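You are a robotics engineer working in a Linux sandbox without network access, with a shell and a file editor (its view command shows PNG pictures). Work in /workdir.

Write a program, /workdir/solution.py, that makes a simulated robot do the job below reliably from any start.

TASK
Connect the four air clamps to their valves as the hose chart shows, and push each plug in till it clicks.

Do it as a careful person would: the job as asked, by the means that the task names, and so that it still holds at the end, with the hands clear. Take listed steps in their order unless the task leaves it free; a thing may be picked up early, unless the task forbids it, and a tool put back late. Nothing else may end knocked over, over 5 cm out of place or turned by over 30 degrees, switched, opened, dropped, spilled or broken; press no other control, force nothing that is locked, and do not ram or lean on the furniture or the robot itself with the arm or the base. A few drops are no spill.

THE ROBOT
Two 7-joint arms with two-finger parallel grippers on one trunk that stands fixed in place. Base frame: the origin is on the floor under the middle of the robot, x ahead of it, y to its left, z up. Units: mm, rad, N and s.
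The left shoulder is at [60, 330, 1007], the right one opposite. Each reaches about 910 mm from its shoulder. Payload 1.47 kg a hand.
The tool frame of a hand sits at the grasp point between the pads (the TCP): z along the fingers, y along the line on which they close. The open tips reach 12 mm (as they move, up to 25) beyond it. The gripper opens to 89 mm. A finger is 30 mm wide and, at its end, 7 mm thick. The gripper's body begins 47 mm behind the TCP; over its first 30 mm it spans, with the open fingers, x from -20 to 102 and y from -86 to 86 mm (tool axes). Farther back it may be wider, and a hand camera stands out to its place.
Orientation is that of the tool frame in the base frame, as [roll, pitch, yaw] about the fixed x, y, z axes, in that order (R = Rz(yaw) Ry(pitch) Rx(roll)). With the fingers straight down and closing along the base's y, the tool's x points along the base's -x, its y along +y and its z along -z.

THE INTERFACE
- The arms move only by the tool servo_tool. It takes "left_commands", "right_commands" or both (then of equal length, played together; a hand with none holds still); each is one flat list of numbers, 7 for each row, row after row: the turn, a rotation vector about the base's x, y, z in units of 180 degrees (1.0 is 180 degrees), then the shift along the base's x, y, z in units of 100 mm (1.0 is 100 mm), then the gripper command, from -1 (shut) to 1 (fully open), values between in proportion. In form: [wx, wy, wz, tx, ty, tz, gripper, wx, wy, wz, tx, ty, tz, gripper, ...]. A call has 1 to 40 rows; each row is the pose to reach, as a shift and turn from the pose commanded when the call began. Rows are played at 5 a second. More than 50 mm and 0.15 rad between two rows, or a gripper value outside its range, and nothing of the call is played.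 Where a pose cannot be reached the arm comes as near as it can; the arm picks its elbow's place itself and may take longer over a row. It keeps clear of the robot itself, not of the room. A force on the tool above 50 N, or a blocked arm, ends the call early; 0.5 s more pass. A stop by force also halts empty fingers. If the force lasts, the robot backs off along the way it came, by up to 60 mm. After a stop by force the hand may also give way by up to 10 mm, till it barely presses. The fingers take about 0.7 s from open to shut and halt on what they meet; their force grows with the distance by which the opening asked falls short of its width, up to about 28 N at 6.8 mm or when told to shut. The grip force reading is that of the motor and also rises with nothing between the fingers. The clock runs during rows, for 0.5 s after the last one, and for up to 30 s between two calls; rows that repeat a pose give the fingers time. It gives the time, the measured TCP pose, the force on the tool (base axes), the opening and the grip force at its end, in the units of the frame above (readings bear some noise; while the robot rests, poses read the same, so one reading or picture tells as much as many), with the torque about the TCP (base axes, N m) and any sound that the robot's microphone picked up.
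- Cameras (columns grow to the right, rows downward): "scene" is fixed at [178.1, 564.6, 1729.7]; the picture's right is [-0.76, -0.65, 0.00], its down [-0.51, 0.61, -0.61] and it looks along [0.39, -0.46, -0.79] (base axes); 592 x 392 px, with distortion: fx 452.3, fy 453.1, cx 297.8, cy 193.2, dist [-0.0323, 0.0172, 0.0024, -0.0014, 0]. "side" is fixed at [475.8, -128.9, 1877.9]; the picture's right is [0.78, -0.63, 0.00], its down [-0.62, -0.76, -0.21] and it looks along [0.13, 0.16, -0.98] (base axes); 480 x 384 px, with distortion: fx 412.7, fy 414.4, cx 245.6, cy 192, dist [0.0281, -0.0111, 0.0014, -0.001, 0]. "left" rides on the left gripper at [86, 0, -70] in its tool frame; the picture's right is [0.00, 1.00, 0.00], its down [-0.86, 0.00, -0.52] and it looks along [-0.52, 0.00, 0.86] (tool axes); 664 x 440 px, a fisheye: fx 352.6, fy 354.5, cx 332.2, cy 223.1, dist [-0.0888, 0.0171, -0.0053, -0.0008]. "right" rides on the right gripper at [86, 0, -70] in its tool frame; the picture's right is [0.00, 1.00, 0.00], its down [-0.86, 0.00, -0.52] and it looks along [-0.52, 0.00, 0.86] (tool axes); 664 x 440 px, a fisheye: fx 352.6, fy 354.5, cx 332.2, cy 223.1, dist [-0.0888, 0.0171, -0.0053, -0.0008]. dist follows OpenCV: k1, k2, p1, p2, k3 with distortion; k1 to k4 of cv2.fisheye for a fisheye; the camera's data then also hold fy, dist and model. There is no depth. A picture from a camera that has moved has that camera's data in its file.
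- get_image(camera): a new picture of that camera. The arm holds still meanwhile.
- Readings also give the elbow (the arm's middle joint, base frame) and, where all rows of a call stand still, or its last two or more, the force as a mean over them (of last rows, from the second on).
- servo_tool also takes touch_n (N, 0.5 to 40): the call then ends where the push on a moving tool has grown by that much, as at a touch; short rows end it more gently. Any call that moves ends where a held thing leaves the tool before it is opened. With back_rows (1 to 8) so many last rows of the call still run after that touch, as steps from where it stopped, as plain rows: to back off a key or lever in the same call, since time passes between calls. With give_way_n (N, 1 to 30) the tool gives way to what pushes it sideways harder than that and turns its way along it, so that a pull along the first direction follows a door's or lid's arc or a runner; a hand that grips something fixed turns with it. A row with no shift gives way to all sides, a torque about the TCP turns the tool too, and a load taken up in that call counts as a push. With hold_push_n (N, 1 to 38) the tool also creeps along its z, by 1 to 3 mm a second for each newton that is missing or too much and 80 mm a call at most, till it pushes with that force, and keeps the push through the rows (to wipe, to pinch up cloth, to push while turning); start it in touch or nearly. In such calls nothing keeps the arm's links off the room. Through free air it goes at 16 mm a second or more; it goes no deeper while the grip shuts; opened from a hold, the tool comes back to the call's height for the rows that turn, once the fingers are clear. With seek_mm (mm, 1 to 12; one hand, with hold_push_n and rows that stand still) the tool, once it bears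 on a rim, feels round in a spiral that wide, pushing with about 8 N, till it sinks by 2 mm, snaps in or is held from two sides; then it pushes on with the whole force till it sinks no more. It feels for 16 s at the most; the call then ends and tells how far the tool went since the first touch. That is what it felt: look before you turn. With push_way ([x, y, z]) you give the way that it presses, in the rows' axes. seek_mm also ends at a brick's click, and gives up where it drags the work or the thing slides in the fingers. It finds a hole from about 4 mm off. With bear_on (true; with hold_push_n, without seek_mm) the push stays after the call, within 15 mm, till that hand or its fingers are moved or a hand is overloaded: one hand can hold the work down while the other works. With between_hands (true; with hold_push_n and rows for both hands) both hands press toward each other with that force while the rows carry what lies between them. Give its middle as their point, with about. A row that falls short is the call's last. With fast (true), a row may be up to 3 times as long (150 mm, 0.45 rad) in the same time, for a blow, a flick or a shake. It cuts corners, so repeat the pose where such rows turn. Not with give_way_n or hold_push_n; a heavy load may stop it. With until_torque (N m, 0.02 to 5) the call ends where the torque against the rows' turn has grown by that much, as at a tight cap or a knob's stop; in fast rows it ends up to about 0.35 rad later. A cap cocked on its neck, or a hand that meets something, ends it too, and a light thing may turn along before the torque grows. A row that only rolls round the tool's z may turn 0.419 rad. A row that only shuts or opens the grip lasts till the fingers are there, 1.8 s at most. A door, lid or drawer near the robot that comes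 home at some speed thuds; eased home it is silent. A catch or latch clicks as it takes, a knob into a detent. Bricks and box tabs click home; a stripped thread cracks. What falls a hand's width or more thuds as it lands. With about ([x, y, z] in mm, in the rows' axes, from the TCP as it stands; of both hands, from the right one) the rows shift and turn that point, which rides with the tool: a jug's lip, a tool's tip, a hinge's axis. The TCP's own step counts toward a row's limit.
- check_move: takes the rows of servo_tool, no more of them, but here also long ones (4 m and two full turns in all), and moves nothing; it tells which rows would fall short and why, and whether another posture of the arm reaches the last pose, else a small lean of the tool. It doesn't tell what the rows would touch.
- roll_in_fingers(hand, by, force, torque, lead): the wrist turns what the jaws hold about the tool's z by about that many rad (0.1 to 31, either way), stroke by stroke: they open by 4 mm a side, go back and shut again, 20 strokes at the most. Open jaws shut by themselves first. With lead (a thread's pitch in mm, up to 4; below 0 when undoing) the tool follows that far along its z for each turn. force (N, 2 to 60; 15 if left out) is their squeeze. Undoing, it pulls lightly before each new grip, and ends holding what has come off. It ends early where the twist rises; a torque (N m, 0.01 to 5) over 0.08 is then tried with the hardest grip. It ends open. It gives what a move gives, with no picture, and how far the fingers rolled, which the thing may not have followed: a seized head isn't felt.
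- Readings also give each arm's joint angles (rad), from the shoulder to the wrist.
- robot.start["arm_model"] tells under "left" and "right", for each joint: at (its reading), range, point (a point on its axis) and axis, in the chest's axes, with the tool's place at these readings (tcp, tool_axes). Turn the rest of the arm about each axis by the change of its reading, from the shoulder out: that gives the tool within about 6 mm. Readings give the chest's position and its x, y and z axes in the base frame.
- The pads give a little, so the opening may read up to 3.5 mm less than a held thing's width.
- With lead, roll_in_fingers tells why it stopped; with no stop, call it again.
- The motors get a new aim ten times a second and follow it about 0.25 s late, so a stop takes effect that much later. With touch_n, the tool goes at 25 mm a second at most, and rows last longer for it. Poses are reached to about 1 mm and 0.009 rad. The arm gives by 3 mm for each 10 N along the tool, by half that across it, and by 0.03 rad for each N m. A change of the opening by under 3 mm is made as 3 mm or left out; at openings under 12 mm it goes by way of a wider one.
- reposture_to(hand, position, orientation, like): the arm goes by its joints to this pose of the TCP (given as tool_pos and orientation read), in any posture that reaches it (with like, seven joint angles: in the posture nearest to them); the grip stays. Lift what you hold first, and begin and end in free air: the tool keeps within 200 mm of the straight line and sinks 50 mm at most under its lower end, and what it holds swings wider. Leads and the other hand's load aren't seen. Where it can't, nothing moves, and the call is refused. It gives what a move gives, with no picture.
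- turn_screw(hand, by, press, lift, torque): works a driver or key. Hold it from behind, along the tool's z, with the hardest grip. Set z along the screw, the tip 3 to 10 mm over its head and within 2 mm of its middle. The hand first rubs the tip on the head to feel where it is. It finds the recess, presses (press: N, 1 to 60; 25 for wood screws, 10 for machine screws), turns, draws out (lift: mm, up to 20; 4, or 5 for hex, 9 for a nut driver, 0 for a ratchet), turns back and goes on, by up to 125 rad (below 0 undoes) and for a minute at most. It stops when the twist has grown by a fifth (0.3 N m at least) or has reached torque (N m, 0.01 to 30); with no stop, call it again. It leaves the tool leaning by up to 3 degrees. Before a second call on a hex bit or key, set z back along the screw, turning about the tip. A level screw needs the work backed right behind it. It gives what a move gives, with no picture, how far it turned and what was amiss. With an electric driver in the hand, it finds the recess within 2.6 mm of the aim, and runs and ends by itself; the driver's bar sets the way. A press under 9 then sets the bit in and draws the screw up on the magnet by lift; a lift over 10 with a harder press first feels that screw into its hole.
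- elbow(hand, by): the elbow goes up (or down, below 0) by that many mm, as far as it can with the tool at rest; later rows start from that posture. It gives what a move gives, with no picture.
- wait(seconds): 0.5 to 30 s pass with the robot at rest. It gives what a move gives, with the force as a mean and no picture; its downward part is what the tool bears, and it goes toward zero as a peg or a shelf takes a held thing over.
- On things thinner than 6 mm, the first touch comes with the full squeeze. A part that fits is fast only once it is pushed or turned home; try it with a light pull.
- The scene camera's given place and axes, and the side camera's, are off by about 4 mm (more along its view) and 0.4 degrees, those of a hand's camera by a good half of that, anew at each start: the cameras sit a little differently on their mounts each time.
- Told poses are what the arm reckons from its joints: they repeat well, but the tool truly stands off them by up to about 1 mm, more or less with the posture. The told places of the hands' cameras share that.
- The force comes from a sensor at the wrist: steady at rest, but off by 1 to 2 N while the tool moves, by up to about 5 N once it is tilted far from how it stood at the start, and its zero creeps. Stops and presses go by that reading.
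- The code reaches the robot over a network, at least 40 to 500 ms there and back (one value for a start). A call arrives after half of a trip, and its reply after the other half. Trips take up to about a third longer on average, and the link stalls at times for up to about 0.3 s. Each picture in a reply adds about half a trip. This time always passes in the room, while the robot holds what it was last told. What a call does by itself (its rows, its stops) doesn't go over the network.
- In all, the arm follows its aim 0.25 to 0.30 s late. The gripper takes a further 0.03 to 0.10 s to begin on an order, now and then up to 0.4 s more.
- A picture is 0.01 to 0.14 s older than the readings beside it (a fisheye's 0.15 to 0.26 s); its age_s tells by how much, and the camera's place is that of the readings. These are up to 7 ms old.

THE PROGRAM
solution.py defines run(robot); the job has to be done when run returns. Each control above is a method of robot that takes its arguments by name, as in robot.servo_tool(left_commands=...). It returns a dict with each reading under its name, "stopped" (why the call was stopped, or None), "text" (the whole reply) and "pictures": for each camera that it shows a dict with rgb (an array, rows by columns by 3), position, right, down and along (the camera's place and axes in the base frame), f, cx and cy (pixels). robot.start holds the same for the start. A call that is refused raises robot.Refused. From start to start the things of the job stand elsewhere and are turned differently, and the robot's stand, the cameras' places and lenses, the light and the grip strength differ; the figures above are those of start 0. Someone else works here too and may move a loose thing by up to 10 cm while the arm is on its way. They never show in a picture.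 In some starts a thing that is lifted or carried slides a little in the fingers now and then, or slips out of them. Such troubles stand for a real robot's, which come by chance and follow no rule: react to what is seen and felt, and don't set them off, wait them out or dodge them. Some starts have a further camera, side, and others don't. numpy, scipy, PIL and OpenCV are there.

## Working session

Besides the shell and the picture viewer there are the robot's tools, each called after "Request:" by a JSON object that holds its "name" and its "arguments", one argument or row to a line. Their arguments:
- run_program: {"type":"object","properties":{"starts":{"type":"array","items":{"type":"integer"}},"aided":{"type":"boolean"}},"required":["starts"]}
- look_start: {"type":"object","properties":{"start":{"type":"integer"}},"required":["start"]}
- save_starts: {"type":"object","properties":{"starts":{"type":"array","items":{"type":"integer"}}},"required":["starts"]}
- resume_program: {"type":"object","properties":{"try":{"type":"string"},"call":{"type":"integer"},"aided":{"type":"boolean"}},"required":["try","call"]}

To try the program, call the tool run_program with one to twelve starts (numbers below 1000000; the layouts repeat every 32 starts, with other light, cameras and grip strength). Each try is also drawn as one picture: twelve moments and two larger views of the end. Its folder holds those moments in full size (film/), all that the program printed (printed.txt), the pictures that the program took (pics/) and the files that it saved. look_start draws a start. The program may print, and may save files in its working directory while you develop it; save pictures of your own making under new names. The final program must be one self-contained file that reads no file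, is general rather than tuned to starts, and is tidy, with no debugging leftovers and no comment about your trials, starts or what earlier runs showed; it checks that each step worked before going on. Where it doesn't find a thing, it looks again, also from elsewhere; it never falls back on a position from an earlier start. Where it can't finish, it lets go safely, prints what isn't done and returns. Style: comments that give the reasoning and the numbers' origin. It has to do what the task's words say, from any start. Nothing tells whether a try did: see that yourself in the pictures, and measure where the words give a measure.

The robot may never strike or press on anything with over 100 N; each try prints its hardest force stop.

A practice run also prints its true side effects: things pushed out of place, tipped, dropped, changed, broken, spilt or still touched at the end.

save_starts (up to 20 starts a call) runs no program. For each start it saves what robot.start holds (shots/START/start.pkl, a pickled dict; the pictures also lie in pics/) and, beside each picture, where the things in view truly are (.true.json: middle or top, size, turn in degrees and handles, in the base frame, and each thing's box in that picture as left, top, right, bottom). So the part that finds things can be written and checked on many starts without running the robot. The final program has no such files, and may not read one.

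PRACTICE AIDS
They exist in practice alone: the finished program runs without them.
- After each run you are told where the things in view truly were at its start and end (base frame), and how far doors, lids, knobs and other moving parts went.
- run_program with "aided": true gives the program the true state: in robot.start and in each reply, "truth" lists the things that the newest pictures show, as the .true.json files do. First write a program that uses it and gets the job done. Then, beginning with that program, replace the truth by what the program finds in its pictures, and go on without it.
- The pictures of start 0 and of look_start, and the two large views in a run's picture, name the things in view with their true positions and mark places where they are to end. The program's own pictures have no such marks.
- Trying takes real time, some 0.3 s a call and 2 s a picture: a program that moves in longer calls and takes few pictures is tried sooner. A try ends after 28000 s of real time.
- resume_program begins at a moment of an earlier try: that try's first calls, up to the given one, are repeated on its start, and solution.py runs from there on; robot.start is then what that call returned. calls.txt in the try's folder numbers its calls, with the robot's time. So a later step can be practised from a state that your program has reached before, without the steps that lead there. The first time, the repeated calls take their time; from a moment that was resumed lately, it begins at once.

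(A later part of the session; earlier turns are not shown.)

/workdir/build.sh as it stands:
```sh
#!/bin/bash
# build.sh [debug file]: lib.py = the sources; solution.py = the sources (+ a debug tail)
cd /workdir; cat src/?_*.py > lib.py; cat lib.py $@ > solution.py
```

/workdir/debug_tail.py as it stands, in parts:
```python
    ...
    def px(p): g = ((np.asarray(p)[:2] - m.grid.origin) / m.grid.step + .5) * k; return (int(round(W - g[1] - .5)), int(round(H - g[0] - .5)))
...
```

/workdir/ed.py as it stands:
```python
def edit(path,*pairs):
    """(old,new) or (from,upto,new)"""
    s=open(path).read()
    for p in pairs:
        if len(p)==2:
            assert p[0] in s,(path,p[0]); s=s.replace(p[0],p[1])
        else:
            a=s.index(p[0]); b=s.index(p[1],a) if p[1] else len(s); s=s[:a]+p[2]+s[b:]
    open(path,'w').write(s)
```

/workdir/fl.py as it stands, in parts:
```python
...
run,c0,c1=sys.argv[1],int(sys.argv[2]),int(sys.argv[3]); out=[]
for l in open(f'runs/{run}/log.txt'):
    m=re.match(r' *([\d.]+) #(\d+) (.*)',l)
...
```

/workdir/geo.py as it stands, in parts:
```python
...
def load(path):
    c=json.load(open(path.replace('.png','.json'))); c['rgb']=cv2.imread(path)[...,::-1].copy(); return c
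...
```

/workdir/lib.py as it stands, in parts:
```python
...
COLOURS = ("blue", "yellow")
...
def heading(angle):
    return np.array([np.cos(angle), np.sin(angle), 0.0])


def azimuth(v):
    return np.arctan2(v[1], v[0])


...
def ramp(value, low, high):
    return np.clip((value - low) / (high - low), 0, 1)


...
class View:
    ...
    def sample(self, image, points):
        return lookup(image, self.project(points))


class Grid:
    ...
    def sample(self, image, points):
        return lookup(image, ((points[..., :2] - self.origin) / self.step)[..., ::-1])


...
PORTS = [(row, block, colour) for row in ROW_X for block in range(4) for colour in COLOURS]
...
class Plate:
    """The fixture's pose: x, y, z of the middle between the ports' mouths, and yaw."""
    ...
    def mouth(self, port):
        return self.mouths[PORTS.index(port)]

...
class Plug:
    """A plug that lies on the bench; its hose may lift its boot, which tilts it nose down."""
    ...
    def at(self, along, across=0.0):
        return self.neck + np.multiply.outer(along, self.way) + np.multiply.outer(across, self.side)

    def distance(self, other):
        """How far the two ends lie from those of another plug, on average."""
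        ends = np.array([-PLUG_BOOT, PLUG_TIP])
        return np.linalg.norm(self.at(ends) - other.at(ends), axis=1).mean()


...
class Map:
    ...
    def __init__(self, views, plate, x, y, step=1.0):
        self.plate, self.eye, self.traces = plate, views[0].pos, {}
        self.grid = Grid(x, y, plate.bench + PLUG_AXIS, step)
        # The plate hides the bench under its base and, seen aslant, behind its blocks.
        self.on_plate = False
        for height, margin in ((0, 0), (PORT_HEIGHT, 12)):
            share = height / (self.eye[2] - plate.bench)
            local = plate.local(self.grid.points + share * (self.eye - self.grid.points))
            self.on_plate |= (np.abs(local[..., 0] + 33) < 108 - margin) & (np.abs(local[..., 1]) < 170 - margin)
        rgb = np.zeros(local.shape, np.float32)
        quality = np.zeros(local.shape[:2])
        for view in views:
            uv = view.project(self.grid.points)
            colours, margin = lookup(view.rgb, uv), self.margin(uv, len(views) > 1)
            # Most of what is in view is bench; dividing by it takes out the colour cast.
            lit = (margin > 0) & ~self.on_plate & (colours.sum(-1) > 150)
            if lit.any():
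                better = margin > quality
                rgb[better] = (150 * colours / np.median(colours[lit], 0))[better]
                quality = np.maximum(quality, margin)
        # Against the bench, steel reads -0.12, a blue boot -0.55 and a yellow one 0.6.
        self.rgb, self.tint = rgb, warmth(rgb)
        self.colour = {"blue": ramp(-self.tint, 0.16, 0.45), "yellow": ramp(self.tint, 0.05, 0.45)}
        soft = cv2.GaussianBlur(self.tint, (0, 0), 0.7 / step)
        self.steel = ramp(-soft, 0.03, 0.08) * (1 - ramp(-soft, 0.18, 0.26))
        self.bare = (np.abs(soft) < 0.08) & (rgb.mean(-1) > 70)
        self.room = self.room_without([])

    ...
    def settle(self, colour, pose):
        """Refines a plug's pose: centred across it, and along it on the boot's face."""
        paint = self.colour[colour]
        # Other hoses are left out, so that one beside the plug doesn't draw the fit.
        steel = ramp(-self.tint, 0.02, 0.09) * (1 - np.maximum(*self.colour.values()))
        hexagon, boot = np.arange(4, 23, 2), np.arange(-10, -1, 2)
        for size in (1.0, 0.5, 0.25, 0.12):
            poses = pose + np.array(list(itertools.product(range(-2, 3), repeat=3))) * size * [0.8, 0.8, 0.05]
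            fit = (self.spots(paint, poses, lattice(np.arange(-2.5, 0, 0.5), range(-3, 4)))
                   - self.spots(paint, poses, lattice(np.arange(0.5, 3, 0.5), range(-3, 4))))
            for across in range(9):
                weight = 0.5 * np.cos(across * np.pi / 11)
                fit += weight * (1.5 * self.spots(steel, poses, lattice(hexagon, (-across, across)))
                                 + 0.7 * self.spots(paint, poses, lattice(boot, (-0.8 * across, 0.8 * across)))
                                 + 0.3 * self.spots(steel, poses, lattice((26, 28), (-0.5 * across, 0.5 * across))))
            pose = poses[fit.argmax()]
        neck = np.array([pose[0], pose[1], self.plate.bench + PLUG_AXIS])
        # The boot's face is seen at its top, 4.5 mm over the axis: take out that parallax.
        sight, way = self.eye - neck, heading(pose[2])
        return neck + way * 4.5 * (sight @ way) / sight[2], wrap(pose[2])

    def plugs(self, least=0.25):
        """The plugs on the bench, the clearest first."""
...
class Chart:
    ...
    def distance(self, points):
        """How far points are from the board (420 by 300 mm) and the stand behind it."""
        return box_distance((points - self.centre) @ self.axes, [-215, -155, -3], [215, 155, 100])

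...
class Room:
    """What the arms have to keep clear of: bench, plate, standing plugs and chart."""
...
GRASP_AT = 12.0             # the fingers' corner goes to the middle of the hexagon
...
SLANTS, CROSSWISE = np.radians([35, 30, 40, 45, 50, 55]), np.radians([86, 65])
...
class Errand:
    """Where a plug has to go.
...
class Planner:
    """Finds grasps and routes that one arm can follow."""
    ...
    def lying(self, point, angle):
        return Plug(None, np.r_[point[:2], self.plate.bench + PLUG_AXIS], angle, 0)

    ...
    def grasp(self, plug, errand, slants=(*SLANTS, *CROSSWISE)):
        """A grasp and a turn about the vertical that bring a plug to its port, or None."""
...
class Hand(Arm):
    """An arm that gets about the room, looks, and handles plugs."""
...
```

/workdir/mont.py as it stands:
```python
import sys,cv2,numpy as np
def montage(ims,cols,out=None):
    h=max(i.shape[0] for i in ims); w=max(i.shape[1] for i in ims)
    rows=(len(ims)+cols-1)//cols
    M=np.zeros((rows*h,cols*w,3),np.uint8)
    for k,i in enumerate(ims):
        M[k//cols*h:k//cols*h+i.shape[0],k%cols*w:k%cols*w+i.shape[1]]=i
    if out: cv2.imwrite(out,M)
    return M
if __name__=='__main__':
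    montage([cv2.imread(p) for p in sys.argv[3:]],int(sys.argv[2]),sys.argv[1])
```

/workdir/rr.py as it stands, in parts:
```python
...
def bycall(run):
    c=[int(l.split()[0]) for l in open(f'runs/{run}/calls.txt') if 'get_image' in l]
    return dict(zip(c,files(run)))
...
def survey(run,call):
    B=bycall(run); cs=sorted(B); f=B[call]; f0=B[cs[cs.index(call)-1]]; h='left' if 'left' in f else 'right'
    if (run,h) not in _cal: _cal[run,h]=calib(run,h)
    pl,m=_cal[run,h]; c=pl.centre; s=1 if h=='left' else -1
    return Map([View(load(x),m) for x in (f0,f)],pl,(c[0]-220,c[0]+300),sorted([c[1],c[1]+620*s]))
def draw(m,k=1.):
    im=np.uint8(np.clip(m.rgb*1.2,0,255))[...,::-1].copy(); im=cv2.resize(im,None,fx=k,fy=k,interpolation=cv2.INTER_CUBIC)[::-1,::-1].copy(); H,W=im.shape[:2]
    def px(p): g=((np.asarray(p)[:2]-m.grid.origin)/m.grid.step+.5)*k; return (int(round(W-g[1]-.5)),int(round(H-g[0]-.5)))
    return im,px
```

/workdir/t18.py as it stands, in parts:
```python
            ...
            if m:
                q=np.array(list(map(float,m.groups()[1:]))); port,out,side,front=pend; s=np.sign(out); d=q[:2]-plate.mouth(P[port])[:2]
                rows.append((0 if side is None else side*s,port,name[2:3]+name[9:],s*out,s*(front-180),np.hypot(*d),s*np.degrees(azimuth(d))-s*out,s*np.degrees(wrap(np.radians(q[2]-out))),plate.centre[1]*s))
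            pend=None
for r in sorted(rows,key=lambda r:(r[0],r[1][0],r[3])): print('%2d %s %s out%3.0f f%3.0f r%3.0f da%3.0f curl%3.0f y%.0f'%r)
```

```bash
cd /workdir; cat > t25.py <<'E'
import re,glob,sys,collections
S=collections.defaultdict(list)
for run in sorted(sum([glob.glob('runs/%s_*'%a) for a in sys.argv[1:]],[])):
    cur=None;w=None;unp=False
    for l in open(run+'/log.txt'):
        m=re.match(r' *([\d.]+) #(\d+) (.*)',l)
        if not m: continue
        r=m[3].strip(); s=re.search(r' w (\S+) q',r)
        if s: w=float(s[1])
        if r.startswith('> unplug'): unp=True
        if r.startswith('> begin'): first=True
        if r.startswith('> finish'): first=False
        if r.startswith('errand'):
            cur=dict(run=run[-2:],c=m[2],w=w,x=0,rg=0,nh=0,ok=False,s=None); sl=int(r.split()[5])
            S[('U' if unp else 'B' if first else 'F',r.split()[1][0],35 if sl<=40 else 50 if sl<60 else sl,'edge' if w>12 else 'flat')].append(cur); unp=False
        elif cur:
            cur['x']+=r.startswith('< seat') and 'None' in r; cur['rg']+=r.startswith('> regrip'); cur['nh']+='press_home' in r and 'False' in r
            if 'press_home' in r and 'True' in r: cur['ok']=True
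for k in sorted(S):
    v=S[k]; bad=[c for c in v if c['x'] or c['nh'] or not c['ok']]
    print(k,len(v),'rg',sum(c['rg']>0 for c in v),' '.join('%s#%s%s'%(c['run'],c['c'],'' if c['ok'] else '!') for c in bad))
E
python3 t25.py 028
```

```text
('B', 'C', 35, 'edge') 43 rg 37 
('B', 'C', 50, 'edge') 1 rg 1 
('B', 'V', 35, 'edge') 37 rg 25 72#871!
('B', 'V', 35, 'flat') 1 rg 0 
('B', 'V', 65, 'edge') 1 rg 1 73#576!
('F', 'C', 35, 'edge') 2 rg 0 
('F', 'C', 35, 'flat') 1 rg 0 
('F', 'C', 50, 'edge') 3 rg 2 
('F', 'C', 86, 'edge') 30 rg 2 66#1074 67#835! 72#716
('F', 'C', 86, 'flat') 2 rg 0 68#770
('F', 'V', 35, 'edge') 30 rg 24 65#787! 71#318!
('F', 'V', 65, 'edge') 21 rg 14 65#116! 65#344! 66#259! 66#347! 66#450! 75#230! 75#407! 75#648!
('F', 'V', 65, 'flat') 1 rg 0 
('U', 'C', 35, 'edge') 6 rg 0 
('U', 'C', 35, 'flat') 10 rg 0 
('U', 'V', 35, 'edge') 2 rg 1 72#536
```

```bash
cd /workdir; cat > t26.py <<'E'
# feasibility of skewed low grasps at the second plugs that were met
import re,glob,sys,pickle,numpy as np
from lib import *
P={'%s%d%s'%(p[0][0].upper(),p[1]+1,p[2][0]):p for p in PORTS}
other={'V3':'C1','V2':'C4','C2':'V1','C3':'V4'}
ys={0:80,1:-70,2:-70,3:-20,4:-20,5:-20,6:30,7:-120,8:30,9:-20,10:30,11:-120}
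class R: start=pickle.load(open('shots/1/start.pkl','rb'))
room=Room(); H={n:Hand(R,n,room) for n in ('left','right')}; room.bench=741
def turned(p,s):
    mid=p.at(GRASP_AT); return Plug(p.colour,mid-GRASP_AT*heading(p.angle+s),p.angle+s,1)
for run in sorted(glob.glob('runs/028_*')):
    seen=set()
    for l in open(run+'/log.txt'):
        m=re.search(r'< bring (.) \. ([by])\((-?\d+),(-?\d+),(-?\d+)\|.*\(E(V[23][by])\) =',l)
        if not m or m[6] in seen: continue
        seen.add(m[6]); h=H['left' if m[1]=='l' else 'right']; h.plate=room.plate=Plate([668.5,ys[int(run[-2:])%32],794,0]); pl=Planner(h,room)
        a=P[other[m[6][:2]]+m[6][2]]; room.filled={a}; e=Errand(h,P[m[6]],a); p=pl.lying(np.array([float(m[3]),float(m[4])]),np.radians(float(m[5])))
        if pl.grasp(p,e,SLANTS): continue
        s=''
        for sk in (-8,-16,-24,-32,-40):
            g=pl.grasp(turned(p,np.radians(sk)*h.side),e,SLANTS); s+=' %d:%s'%(sk,'%.0f'%np.degrees(g[0].slant) if g else '--')
        d=p.neck-h.plate.mouth(a); print(run[-2:],m[6],'y%4.0f r%.0f a%.0f h%.0f'%(h.side*h.plate.centre[1],np.hypot(*d[:2]),h.side*np.degrees(azimuth(d)),h.side*float(m[5])),s)
E
python3 t26.py
```

```text
64 V2b y -80 r184 a81 h118  -8:-- -16:40 -24:35 -32:35 -40:35
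64 V2y y -80 r186 a84 h115  -8:40 -16:35 -24:35 -32:35 -40:35
65 V3b y -70 r195 a83 h152  -8:-- -16:-- -24:-- -32:-- -40:40
66 V3b y -70 r163 a76 h-153  -8:-- -16:-- -24:-- -32:-- -40:--
67 V3y y -20 r192 a80 h114  -8:35 -16:35 -24:35 -32:35 -40:35
67 V2b y  20 r181 a84 h121  -8:35 -16:35 -24:40 -32:40 -40:40
68 V3y y -20 r205 a75 h105  -8:35 -16:35 -24:35 -32:35 -40:35
69 V2b y  20 r181 a85 h124  -8:40 -16:35 -24:40 -32:40 -40:40
70 V2y y -30 r145 a83 h125  -8:-- -16:40 -24:40 -32:-- -40:--
71 V3y y-120 r195 a80 h112  -8:-- -16:-- -24:35 -32:35 -40:35
71 V3b y-120 r193 a86 h118  -8:-- -16:35 -24:35 -32:35 -40:35
72 V2b y -30 r176 a89 h124  -8:40 -16:35 -24:40 -32:40 -40:40
73 V2b y  20 r182 a85 h121  -8:35 -16:35 -24:35 -32:40 -40:35
74 V2b y -30 r165 a87 h127  -8:-- -16:40 -24:-- -32:-- -40:--
75 V3b y-120 r194 a83 h112  -8:40 -16:35 -24:35 -32:35 -40:35
```

```bash
cd /workdir; cat > mm.py <<'E'
# mm.py out cols run:call ... : saved survey maps
import sys,glob,cv2
from mont import montage
ims=[]
for a in sys.argv[3:]:
    run,c=a.split(':'); f=min(glob.glob(f'runs/{run}/m_*.jpg'),key=lambda f:abs(int(f[-8:-4])-int(c))); im=cv2.imread(f)
    im=cv2.resize(im,None,fx=.62,fy=.62,interpolation=cv2.INTER_AREA); cv2.putText(im,run[9:],(5,30),0,.5,(0,0,255),1); ims.append(im)
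montage(ims,int(sys.argv[2]),sys.argv[1])
E
python3 mm.py v/a.png 3 028_start74:156 028_start74:210 028_start74:304 028_start70:183 028_start72:531 028_start70:572 028_start70:588 028_start70:620 028_start70:671; grep "#210 \|#304 " runs/028_start74/log.txt | cut -c1-220
```

```text
 353.5 #210 > finish r . (C4y V2y)
 353.5 #210 plugs (b(856,-148,91|0.84) b(818,-150,91|0.76) y(682,-189,84|0.65) y(719,-194,81|0.62) y(734,-140,132|0.26))
 353.5 #210 anchor_cost y(682,-189,84|0.65) 25.0
 353.5 #210 anchor_cost y(719,-194,81|0.62) 25.0
 353.5 #210 < free_end = None
 353.5 #210 > unplug ([ 602.6 -105.1  815.3] R) 3.05 C4y
 527.8 #304 > finish r . (C4y V2y)
 527.8 #304 plugs (b(856,-148,91|0.81) b(818,-150,92|0.77) y(682,-189,85|0.63) y(719,-194,80|0.55) y(730,-142,68|0.32))
 527.8 #304 anchor_cost y(682,-189,85|0.63) 25.0
 527.8 #304 anchor_cost y(719,-194,80|0.55) 25.0
 527.8 #304 < free_end = None
 527.8 #304 > unplug ([ 602.6 -105.1  815.3] R) 3.05 C4y
```

View /workdir/v/a.png

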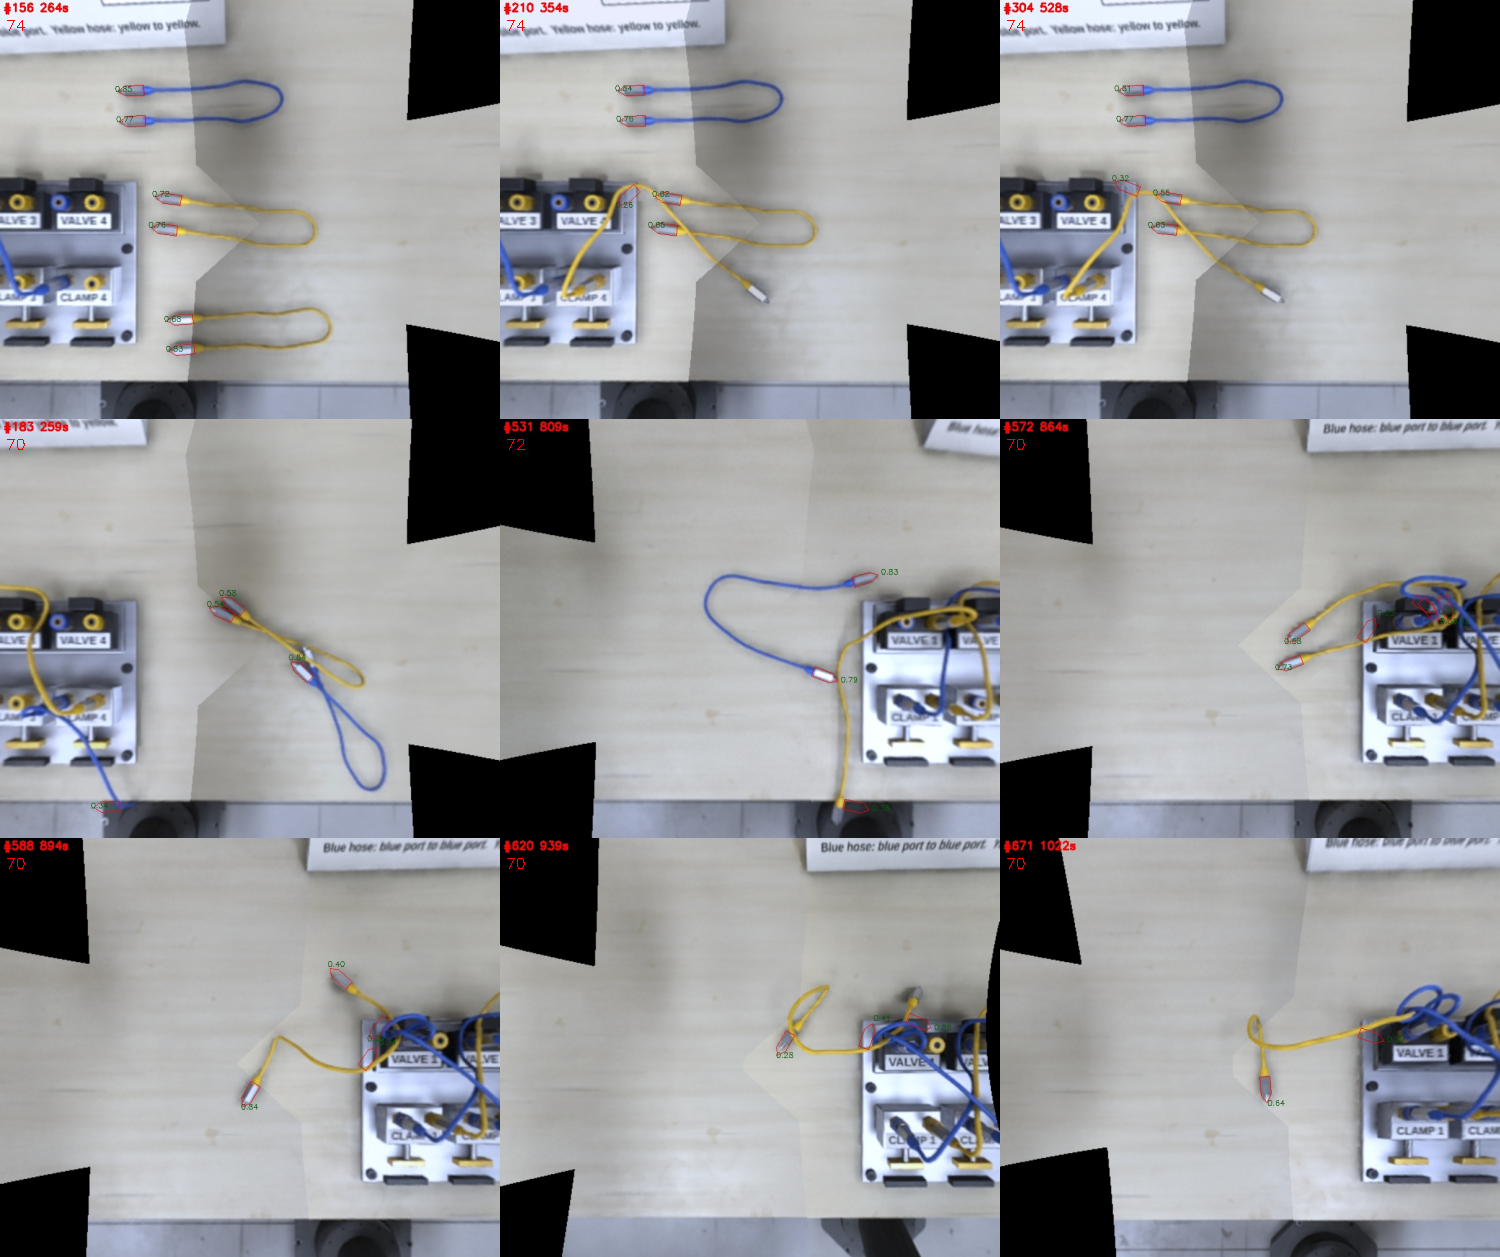

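```bash
cd /workdir; python3 mm.py v/a.png 3 028_start70:471 028_start70:487 028_start70:530 028_start70:129 028_start72:470 028_start66:936;  grep "#471 \|#487 \|#530 " runs/028_start70/log.txt | cut -c1-200; python3 lg.py 028_start72 686 900; python3 lg.py 028_start68 960 1060
```

```text
 699.0 #471 > begin l . ((V1b C2b) (V1y C2y))
 699.0 #471 plugs (b(853,179,-106|0.81) y(867,277,-81|0.76) y(896,277,-87|0.76) b(817,191,-106|0.72))
 699.0 #471 < hoses = ((b(853,179,-106|0.81) b(817,191,-106|0.72)))
 699.0 #471 < hoses = ((y(867,277,-81|0.76) y(896,277,-87|0.76)))
 699.0 #471 clutter 0.01 u 132
 699.0 #471 < bring l . b(853,179,-106|0.81) (EV1b@97 EV1b@102 EV1b@107) = False
 699.0 #471 < staging_spots  = (s(749,269,-60|0.00) s(769,309,-60|0.00) s(729,309,-60|0.00) s(669,289,-90|0.00))
 699.0 #471 > tow ([860.3 209.2 771.7] R) (([860.3 209.2 848.7] R) ([828.3 218
 730.0 #487 > begin l . ((V1b C2b) (V1y C2y))
 730.0 #487 plugs (y(784,286,-79|0.81) b(645,268,-120|0.80) b(762,190,-74|0.79) y(752,276,-75|0.77))
 730.0 #487 < hoses = ((b(645,268,-120|0.80) b(762,190,-74|0.79)))
 730.0 #487 < hoses = ((y(784,286,-79|0.81) y(752,276,-75|0.77)))
 730.0 #487 clutter 0.00 u 151
 730.0 #487 > pick 
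 794.0 #530 > finish l . (V1b C2b)
 794.0 #530 plugs (y(660,341,103|0.81) b(621,274,128|0.73) y(779,271,85|0.68) y(744,191,166|0.31) b(743,38,148|0.29))
 794.0 #530 anchor_cost b(621,274,128|0.73) 2.2
 794.0 #530 < free_end = b(621,274,128|0.73)
 794.0 #530 clutter 0.00 u 150
 794.0 #530 > pick 

 718 #471 B l >V1y/35 ?/-22 rg y(839,336,-52|0.75) 
 809 #531 F l fe=None UNPLUG [pop#536] >V1y/35 x rg
 y(722,-400,-98|0.71) 
 976 #703 B l >V1y/30 y(839,159,-67|0.52) 
1033 #744 F l c1.00 y(481,182,-177|0.39) C2y- TOW
1059 #760 F l
```

View /workdir/v/a.png

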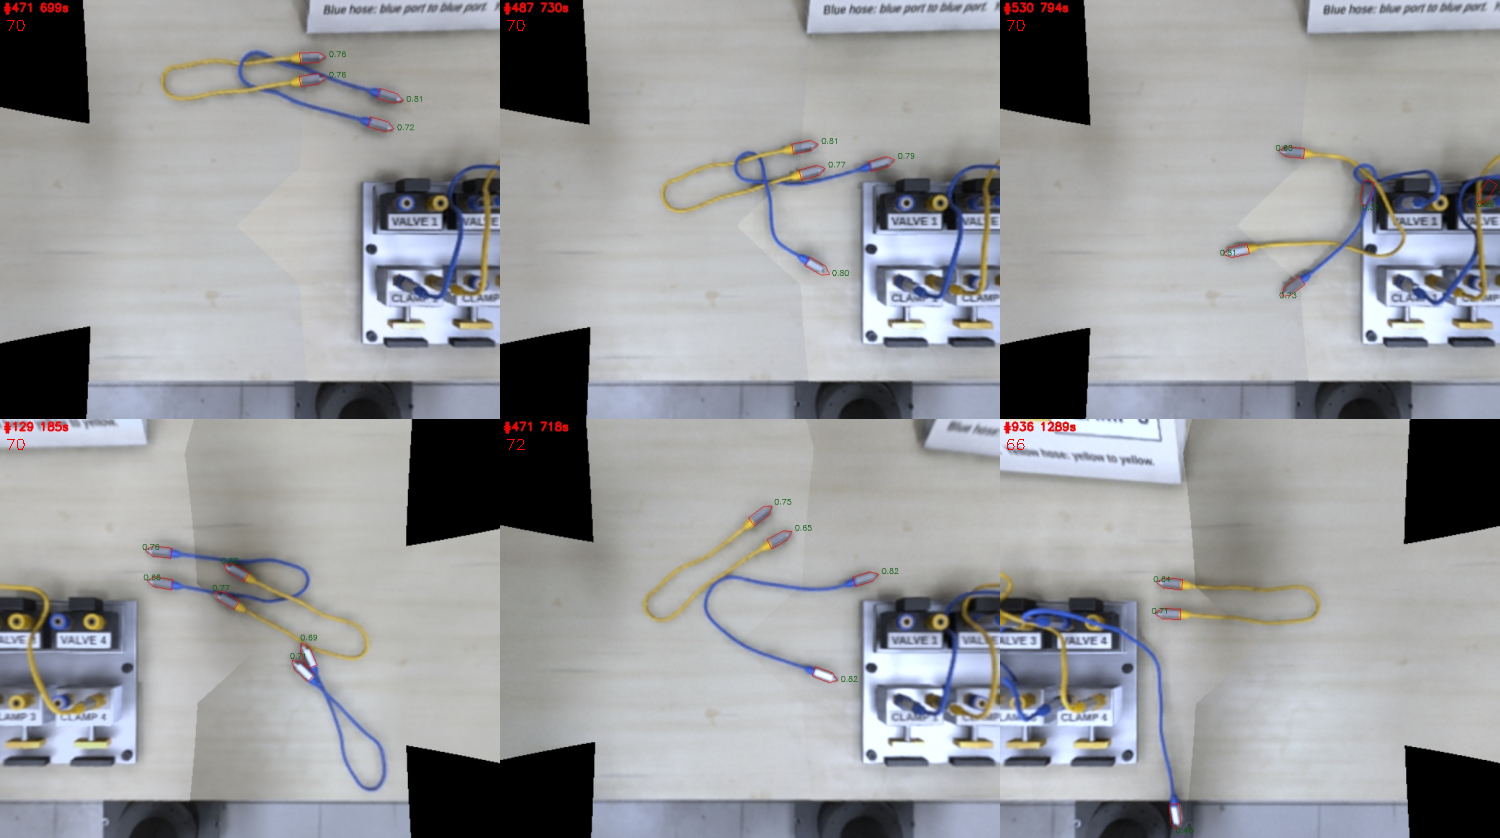

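```bash
cd /workdir; sed -i 's/pend=(re.search(r.E(\[CV\].\[by\]).,r)\[1\],out,side,front or 180)/pend=(re.search(r"E([CV].[by])",r)[1],out,side,front or 180,p[2])/; s/port,out,side,front=pend/port,out,side,front,h0=pend/; s/plate.centre\[1\]\*s))/h0*s))/; s/curl%3.0f y%.0f/curl%3.0f h%.0f/' t18.py; python3 t18.py 028 | awk '{printf "%s%s", $0, (NR%2?"  |  ":"\n")}'
```

```text
-1 C1y 868 out 77 f  5 r206 da -2 curl 28 h-76  |  -1 C1y 866 out 82 f  5 r219 da  7 curl 33 h-75
-1 C1y 870 out 82 f  5 r208 da -6 curl 22 h-103  |  -1 C4y 871 out 82 f  5 r171 da-12 curl 23 h-67
-1 C1y 873 out 82 f  5 r249 da -8 curl  1 h-83  |  -1 C4b 864 out 87 f  5 r184 da -6 curl 31 h-103
-1 C4y 864 out 87 f  5 r186 da -3 curl 28 h-90  |  -1 C1b 864 out 87 f  5 r190 da -4 curl 27 h-120
-1 C1y 865 out 87 f  5 r204 da -8 curl 24 h-100  |  -1 C1b 865 out 87 f  5 r189 da -0 curl 31 h-104
-1 C1b 866 out 87 f  5 r193 da -2 curl 29 h-80  |  -1 C4b 866 out 87 f  5 r194 da 15 curl 47 h-75
-1 C1y 867 out 87 f  5 r191 da -7 curl 27 h-84  |  -1 C1b 867 out 87 f  5 r194 da -1 curl 30 h-97
-1 C4b 867 out 87 f  5 r182 da -4 curl 34 h-102  |  -1 C4y 867 out 87 f  5 r182 da -2 curl 31 h-69
-1 C1b 868 out 87 f  5 r189 da -3 curl 28 h-98  |  -1 C4b 868 out 87 f  5 r189 da -4 curl 31 h-82
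-1 C4b 869 out 87 f  5 r181 da -2 curl 37 h-88  |  -1 C4y 869 out 87 f  5 r182 da -0 curl 32 h-81
-1 C1b 870 out 87 f  5 r193 da -2 curl 30 h-88  |  -1 C1y 871 out 87 f  5 r195 da -7 curl 25 h-104
-1 C1b 871 out 87 f  5 r193 da -1 curl 31 h-81  |  -1 C4b 871 out 87 f  5 r200 da  6 curl 35 h-84
-1 C4b 873 out 87 f  5 r182 da -3 curl 34 h-90  |  -1 C4y 873 out 87 f  5 r174 da -1 curl 34 h-68
-1 C1b 875 out 87 f  5 r195 da -5 curl 25 h-113  |  -1 C4y 866 out 92 f  5 r176 da -4 curl 30 h-97
-1 C4y 868 out 92 f  5 r170 da -8 curl 29 h-107  |  -1 C4b 872 out 92 f  5 r175 da -3 curl 32 h-92
-1 C4y 872 out 92 f  5 r167 da -1 curl 34 h-58  |  -1 C1b 872 out 92 f  5 r186 da -3 curl 29 h-99
-1 C1b 873 out 92 f  5 r190 da -6 curl 25 h-102  |  -1 C1b 869 out 97 f  5 r189 da -5 curl 26 h-99
-1 C1y 869 out 97 f  5 r193 da -3 curl 31 h-59  |  -1 C4b 874 out 97 f  5 r164 da-10 curl 30 h-88
-1 C4y 865 out102 f  5 r164 da-10 curl 27 h-100  |  -1 C4y 870 out102 f  5 r144 da-19 curl 23 h-110
-1 V4b 864 out 92 f  5 r171 da -7 curl 21 h-84  |  -1 V1y 866 out 92 f  5 r214 da -7 curl 17 h-46
-1 V1b 867 out 92 f  5 r187 da -1 curl 25 h-66  |  -1 V1y 869 out 92 f  5 r238 da -1 curl 16 h-41
-1 V1b 871 out 92 f  5 r211 da -7 curl 12 h-64  |  -1 V1y 873 out 92 f  5 r185 da  1 curl 32 h-85
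-1 V1b 864 out 97 f  5 r181 da -6 curl 22 h-70  |  -1 V4y 866 out 97 f  5 r177 da -7 curl 28 h-84
-1 V1b 872 out 97 f  5 r190 da -8 curl 21 h-74  |  -1 V4y 873 out 97 f  5 r137 da-25 curl 63 h-9
-1 V1b 873 out 97 f  5 r200 da -7 curl 20 h-83  |  -1 V4y 871 out102 f  5 r196 da-14 curl 15 h-63
-1 V1b 866 out107 f  5 r190 da-14 curl 15 h-65  |  -1 V1y 871 out112 f  5 r168 da-13 curl 17 h-50
-1 V4b 865 out117 f  5 r160 da-12 curl 18 h-70  |  -1 V1y 865 out117 f  5 r176 da-10 curl 19 h-64
-1 V4b 868 out117 f  5 r161 da-19 curl 14 h-80  |  -1 V1y 868 out117 f  5 r252 da 39 curl 66 h-67
-1 V4b 866 out122 f  5 r251 da 30 curl 55 h-44  |  -1 V4b 869 out122 f  5 r150 da-15 curl 17 h-56
-1 V4b 872 out122 f  5 r137 da-27 curl  7 h-70  |   0 V4y 872 out 92 f  5 r186 da  7 curl  1 h-48
 1 C1y 864 out 82 f  5 r197 da -7 curl 22 h-115  |   1 C1y 872 out 87 f  5 r186 da -3 curl 29 h-102
 1 C1y 875 out 87 f  5 r178 da -9 curl -7 h-135  |   1 C4b 865 out 92 f  5 r247 da  1 curl -0 h-85
 1 V1b 865 out 92 f  5 r253 da-13 curl -5 h-95  |   1 V1b 868 out 92 f  5 r251 da-15 curl -7 h-89
 1 V4y 865 out 97 f  5 r168 da-16 curl 11 h-92  |   1 V4y 869 out 97 f  5 r179 da -4 curl 30 h-99
 1 V1b 869 out 97 f  5 r192 da-11 curl 13 h-66  |   1 V4b 871 out 97 f  5 r185 da -6 curl 25 h-59
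 1 V4y 868 out102 f  5 r241 da-14 curl -4 h-88  |   1 V1y 864 out112 f  5 r 96 da-19 curl 11 h-84
 1 V4y 867 out112 f  5 r128 da-24 curl  3 h-92  |   1 V4y 864 out117 f  5 r112 da -1 curl 45 h-135
 1 V4b 867 out117 f  5 r100 da-41 curl-25 h-71  |   1 V1y 867 out117 f  5 r250 da-10 curl-17 h-74
 1 V1b 870 out117 f  5 r140 da 14 curl 11 h-120  |   1 V4b 873 out122 f  5 r126 da-20 curl 12 h-81
```

```bash
cd /workdir; cat > t27.py <<'E'
from rr import *
m=survey('028_start74',210)
p=Plug('yellow',np.array([607,-309,746.]),np.radians(-132),1)
best=None
for c in COLOURS[1:]:
    n,a=m.settle(c,np.array([607,-307,np.radians(-132)])); print(n,np.degrees(a)); p=Plug(c,n,a,1)
for al in (-6,4,12,20):
    pts=p.at(np.full(11,al),np.arange(-10,11,2.)); print(al,'g',m.grid.sample(m.rgb.mean(-1),pts).round(0),'\n   t',m.grid.sample(m.tint,pts))
B=bycall('028_start74'); im=cv2.imread(B[210]); print(np.median(im.reshape(-1,3),0), im.max())
E
python3 t27.py
```

```text
[ 604.68 -306.81  746.63] -121.62946390813212
-6 g [173. 156.  99. 104. 114. 118. 123. 129. 134. 138. 141.] 
   t [-0.04 -0.04 -0.03 -0.03 -0.03 -0.03 -0.02 -0.02 -0.02 -0.02 -0.02]
4 g [136. 145. 139. 139. 142. 144. 145. 145. 145. 148. 150.] 
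   t [-0.03 -0.03 -0.02 -0.02 -0.02 -0.02 -0.02 -0.02 -0.01 -0.01 -0.01]
12 g [149. 150. 151. 153. 155. 155. 154. 155. 156. 157. 157.] 
   t [-0.01 -0.01 -0.02 -0.02 -0.02 -0.02 -0.02 -0.02 -0.02 -0.02 -0.02]
20 g [154. 153. 152. 153. 156. 158. 159. 159. 159. 159. 161.] 
   t [-0.02 -0.02 -0.01 -0.02 -0.02 -0.02 -0.02 -0.02 -0.02 -0.02 -0.02]
[175. 178. 176.] 255
```

```bash
cd /workdir; sed -i 's/np.array(\[607,-307,np.radians(-132)\])/np.array([612,-280,np.radians(-132)])/' t27.py; python3 t27.py; grep -h "plugs (" runs/028_*/log.txt | grep -o "|0\.[0-9][0-9]" | sort | cut -c2-4 | uniq -c | tr '\n' ' '
```

```text
[ 612.53 -278.74  746.63] -129.50763359118096
-6 g [117. 116. 111. 100. 104.  99.  90.  85.  96. 102. 106.] 
   t [-0.01 -0.01  0.05  0.28  0.44  0.49  0.49  0.29  0.06 -0.   -0.01]
4 g [112. 107.  94. 149. 172. 172. 166. 101.  88.  93. 101.] 
   t [-0.01 -0.01 -0.02 -0.03 -0.03 -0.02 -0.03 -0.03 -0.03 -0.02 -0.01]
12 g [118. 111.  94. 149. 173. 173. 172. 117.  93. 106. 107.] 
   t [-0.02 -0.02 -0.04 -0.05 -0.04 -0.04 -0.04 -0.05 -0.03 -0.03 -0.03]
20 g [122. 120. 102. 139. 173. 173. 170. 114.  94. 108. 114.] 
   t [-0.01 -0.01 -0.03 -0.04 -0.04 -0.04 -0.04 -0.04 -0.03 -0.03 -0.03]
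[175. 178. 176.] 255
     93 0.2      63 0.3      44 0.4     117 0.5     291 0.6     610 0.7     450 0.8     133 0.9 
```

```bash
cd /workdir; cp lib.py old/lib028.py; cat > /tmp/e3.py <<'E'
from ed import edit
edit('src/c_bench.py',
('''        soft = cv2.GaussianBlur(self.tint, (0, 0), 0.7 / step)
''','''        self.room = self.room_without''',
'''        soft, grey = (cv2.GaussianBlur(image, (0, 0), 0.7 / step) for image in (self.tint, rgb.mean(-1)))
        # A hexagon that mirrors the lamp has no tint left, but is brighter than the bench round it.
        around = cv2.medianBlur(np.uint8(np.clip(grey, 40, 255)), int(30 / step) + 1)
        self.glint = ramp(grey / around, 1.08, 1.2) * (np.abs(soft) < 0.1)
        self.steel = np.maximum(ramp(-soft, 0.03, 0.08) * (1 - ramp(-soft, 0.18, 0.26)), self.glint)
        self.bare = (np.abs(soft) < 0.08) & (grey > 70) & (self.glint < 0.5)
'''),
('steel = ramp(-self.tint, 0.02, 0.09) * (1','steel = np.maximum(ramp(-self.tint, 0.02, 0.09), self.glint) * (1'))
E
PYTHONPATH=. python3 /tmp/e3.py; ./build.sh debug_tail.py; cat > t28.py <<'E'
# new against logged detections over surveys
import sys,pickle
from rr import *
from mont import montage
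from multiprocessing import Pool
def job(run):
    out=[]
    for l in open(f'runs/{run}/log.txt'):
        m=re.match(r' *[\d.]+ #(\d+) plugs (.*)',l)
        if not m or not glob.glob(f'runs/{run}/m_%04d.jpg'%int(m[1])): continue
        old=[Plug(None,np.array([float(a),float(b),746.5]),np.radians(float(c)),float(d)) for a,b,c,d in re.findall(r'\((-?\d+),(-?\d+),(-?\d+)\|([\d.]+)\)',m[2])]
        M=survey(run,int(m[1])); new=M.plugs(); im,px=draw(M,2.)
        for p in new+[o for o in old if all(o.distance(p)>6 for p in new)]:
            o=min(old,key=p.distance,default=None); so=o.score if o and o.distance(p)<6 else 0; sn=p.score if p.colour else 0
            x,y=px(p.at(8)); crop=cv2.getRectSubPix(im,(100,100),(x,y)); cv2.putText(crop,'%s %.2f>%.2f'%(run[-2:],so,sn),(1,10),0,.36,(0,0,255),1)
            a=px(p.at(32)); cv2.circle(crop,(a[0]-x+50,a[1]-y+50),2,(0,0,255),-1)
            out.append((so,sn,crop,o.distance(p) if so else 0))
    return out
runs=[r[5:] for r in sorted(glob.glob('runs/%s_*'%sys.argv[1]))]
R=sum(Pool(2).map(job,runs),[]); pickle.dump(R,open('/tmp/t28.pkl','wb'))
print(len(R),np.percentile([r[3] for r in R if r[0]>.5],[50,90,99]))
S=[r for r in R if (min(r[:2])<.5 and max(r[:2])>.35)]; S.sort(key=lambda r:-r[1]); print(len(S))
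montage([r[2] for r in S[:112]],14,'v/a.png')
E
time python3 t28.py 028
```

```text
multiprocessing.pool.RemoteTraceback: 
"""
Traceback (most recent call last):
  File "/workdir/t28.py", line 12, in job
    M=survey(run,int(m[1])); new=M.plugs(); im,px=draw(M,2.)
  File "/workdir/rr.py", line 16, in survey
    B=bycall(run); cs=sorted(B); f=B[call]; f0=B[cs[cs.index(call)-1]]; h='left' if 'left' in f else 'right'
                                   ~^^^^^^
KeyError: 260
"""

The above exception was the direct cause of the following exception:

Traceback (most recent call last):
  File "/workdir/t28.py", line 20, in <module>
    R=sum(Pool(2).map(job,runs),[]); pickle.dump(R,open('/tmp/t28.pkl','wb'))
          ~~~~~~~~~~~^^^^^^^^^^
KeyError: 260

real	0m40.204s
user	1m6.225s
sys	0m4.820s
```

View /workdir/v/a.png

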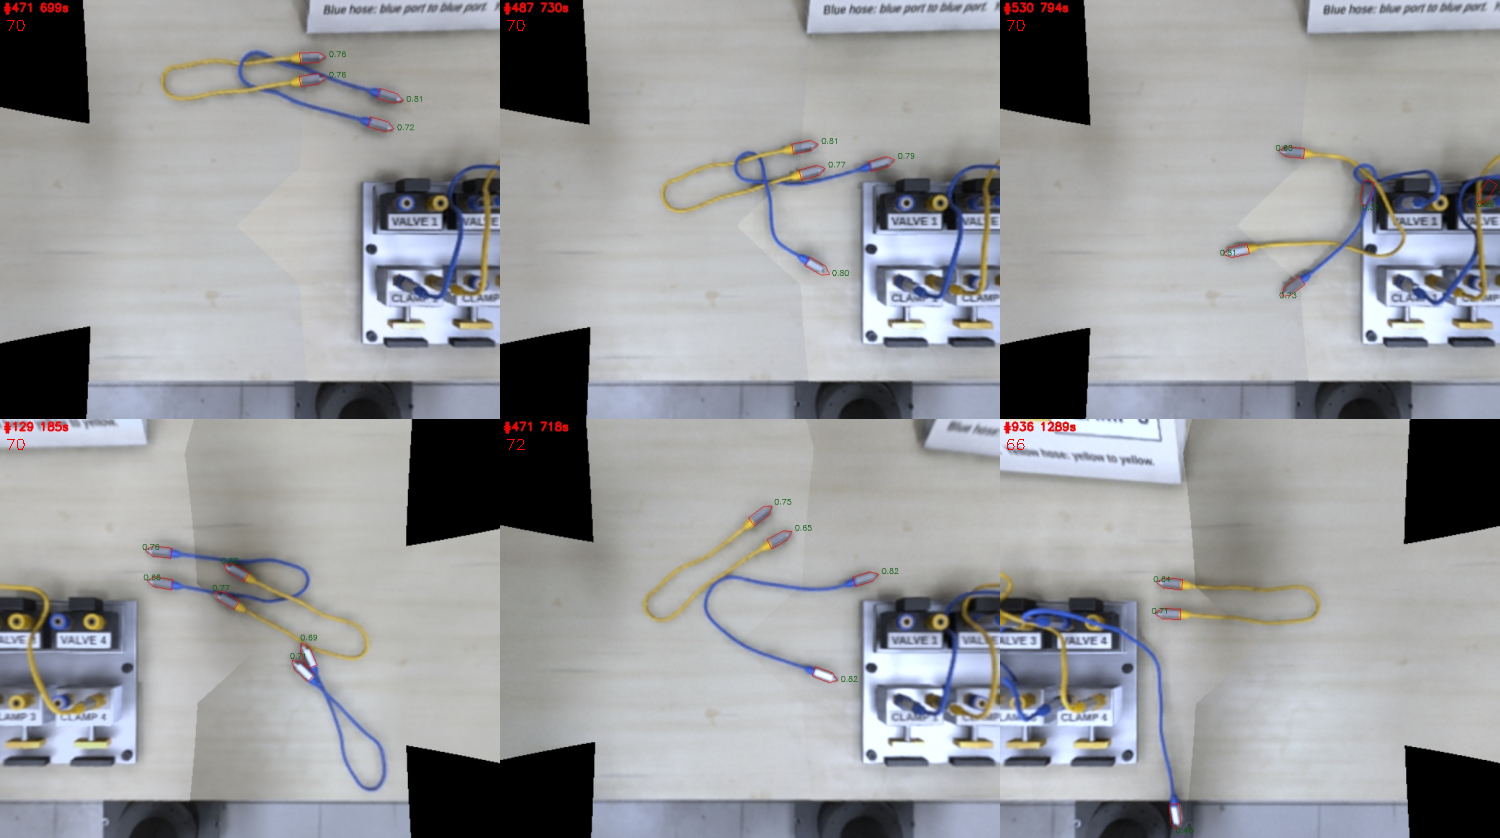

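```bash
cd /workdir; sed -i 's/B=bycall(run); cs=sorted(B); f=B\[call\]/B=bycall(run); cs=sorted(B); call=max(c for c in cs if c<=call); f=B[call]/' rr.py; rm v/a.png; time python3 t28.py 028 2>&1 | tail -3
```

```text
1229 [0.62 1.23 1.61]
71
real	0m43.992s
user	1m15.904s
sys	0m4.845s
```

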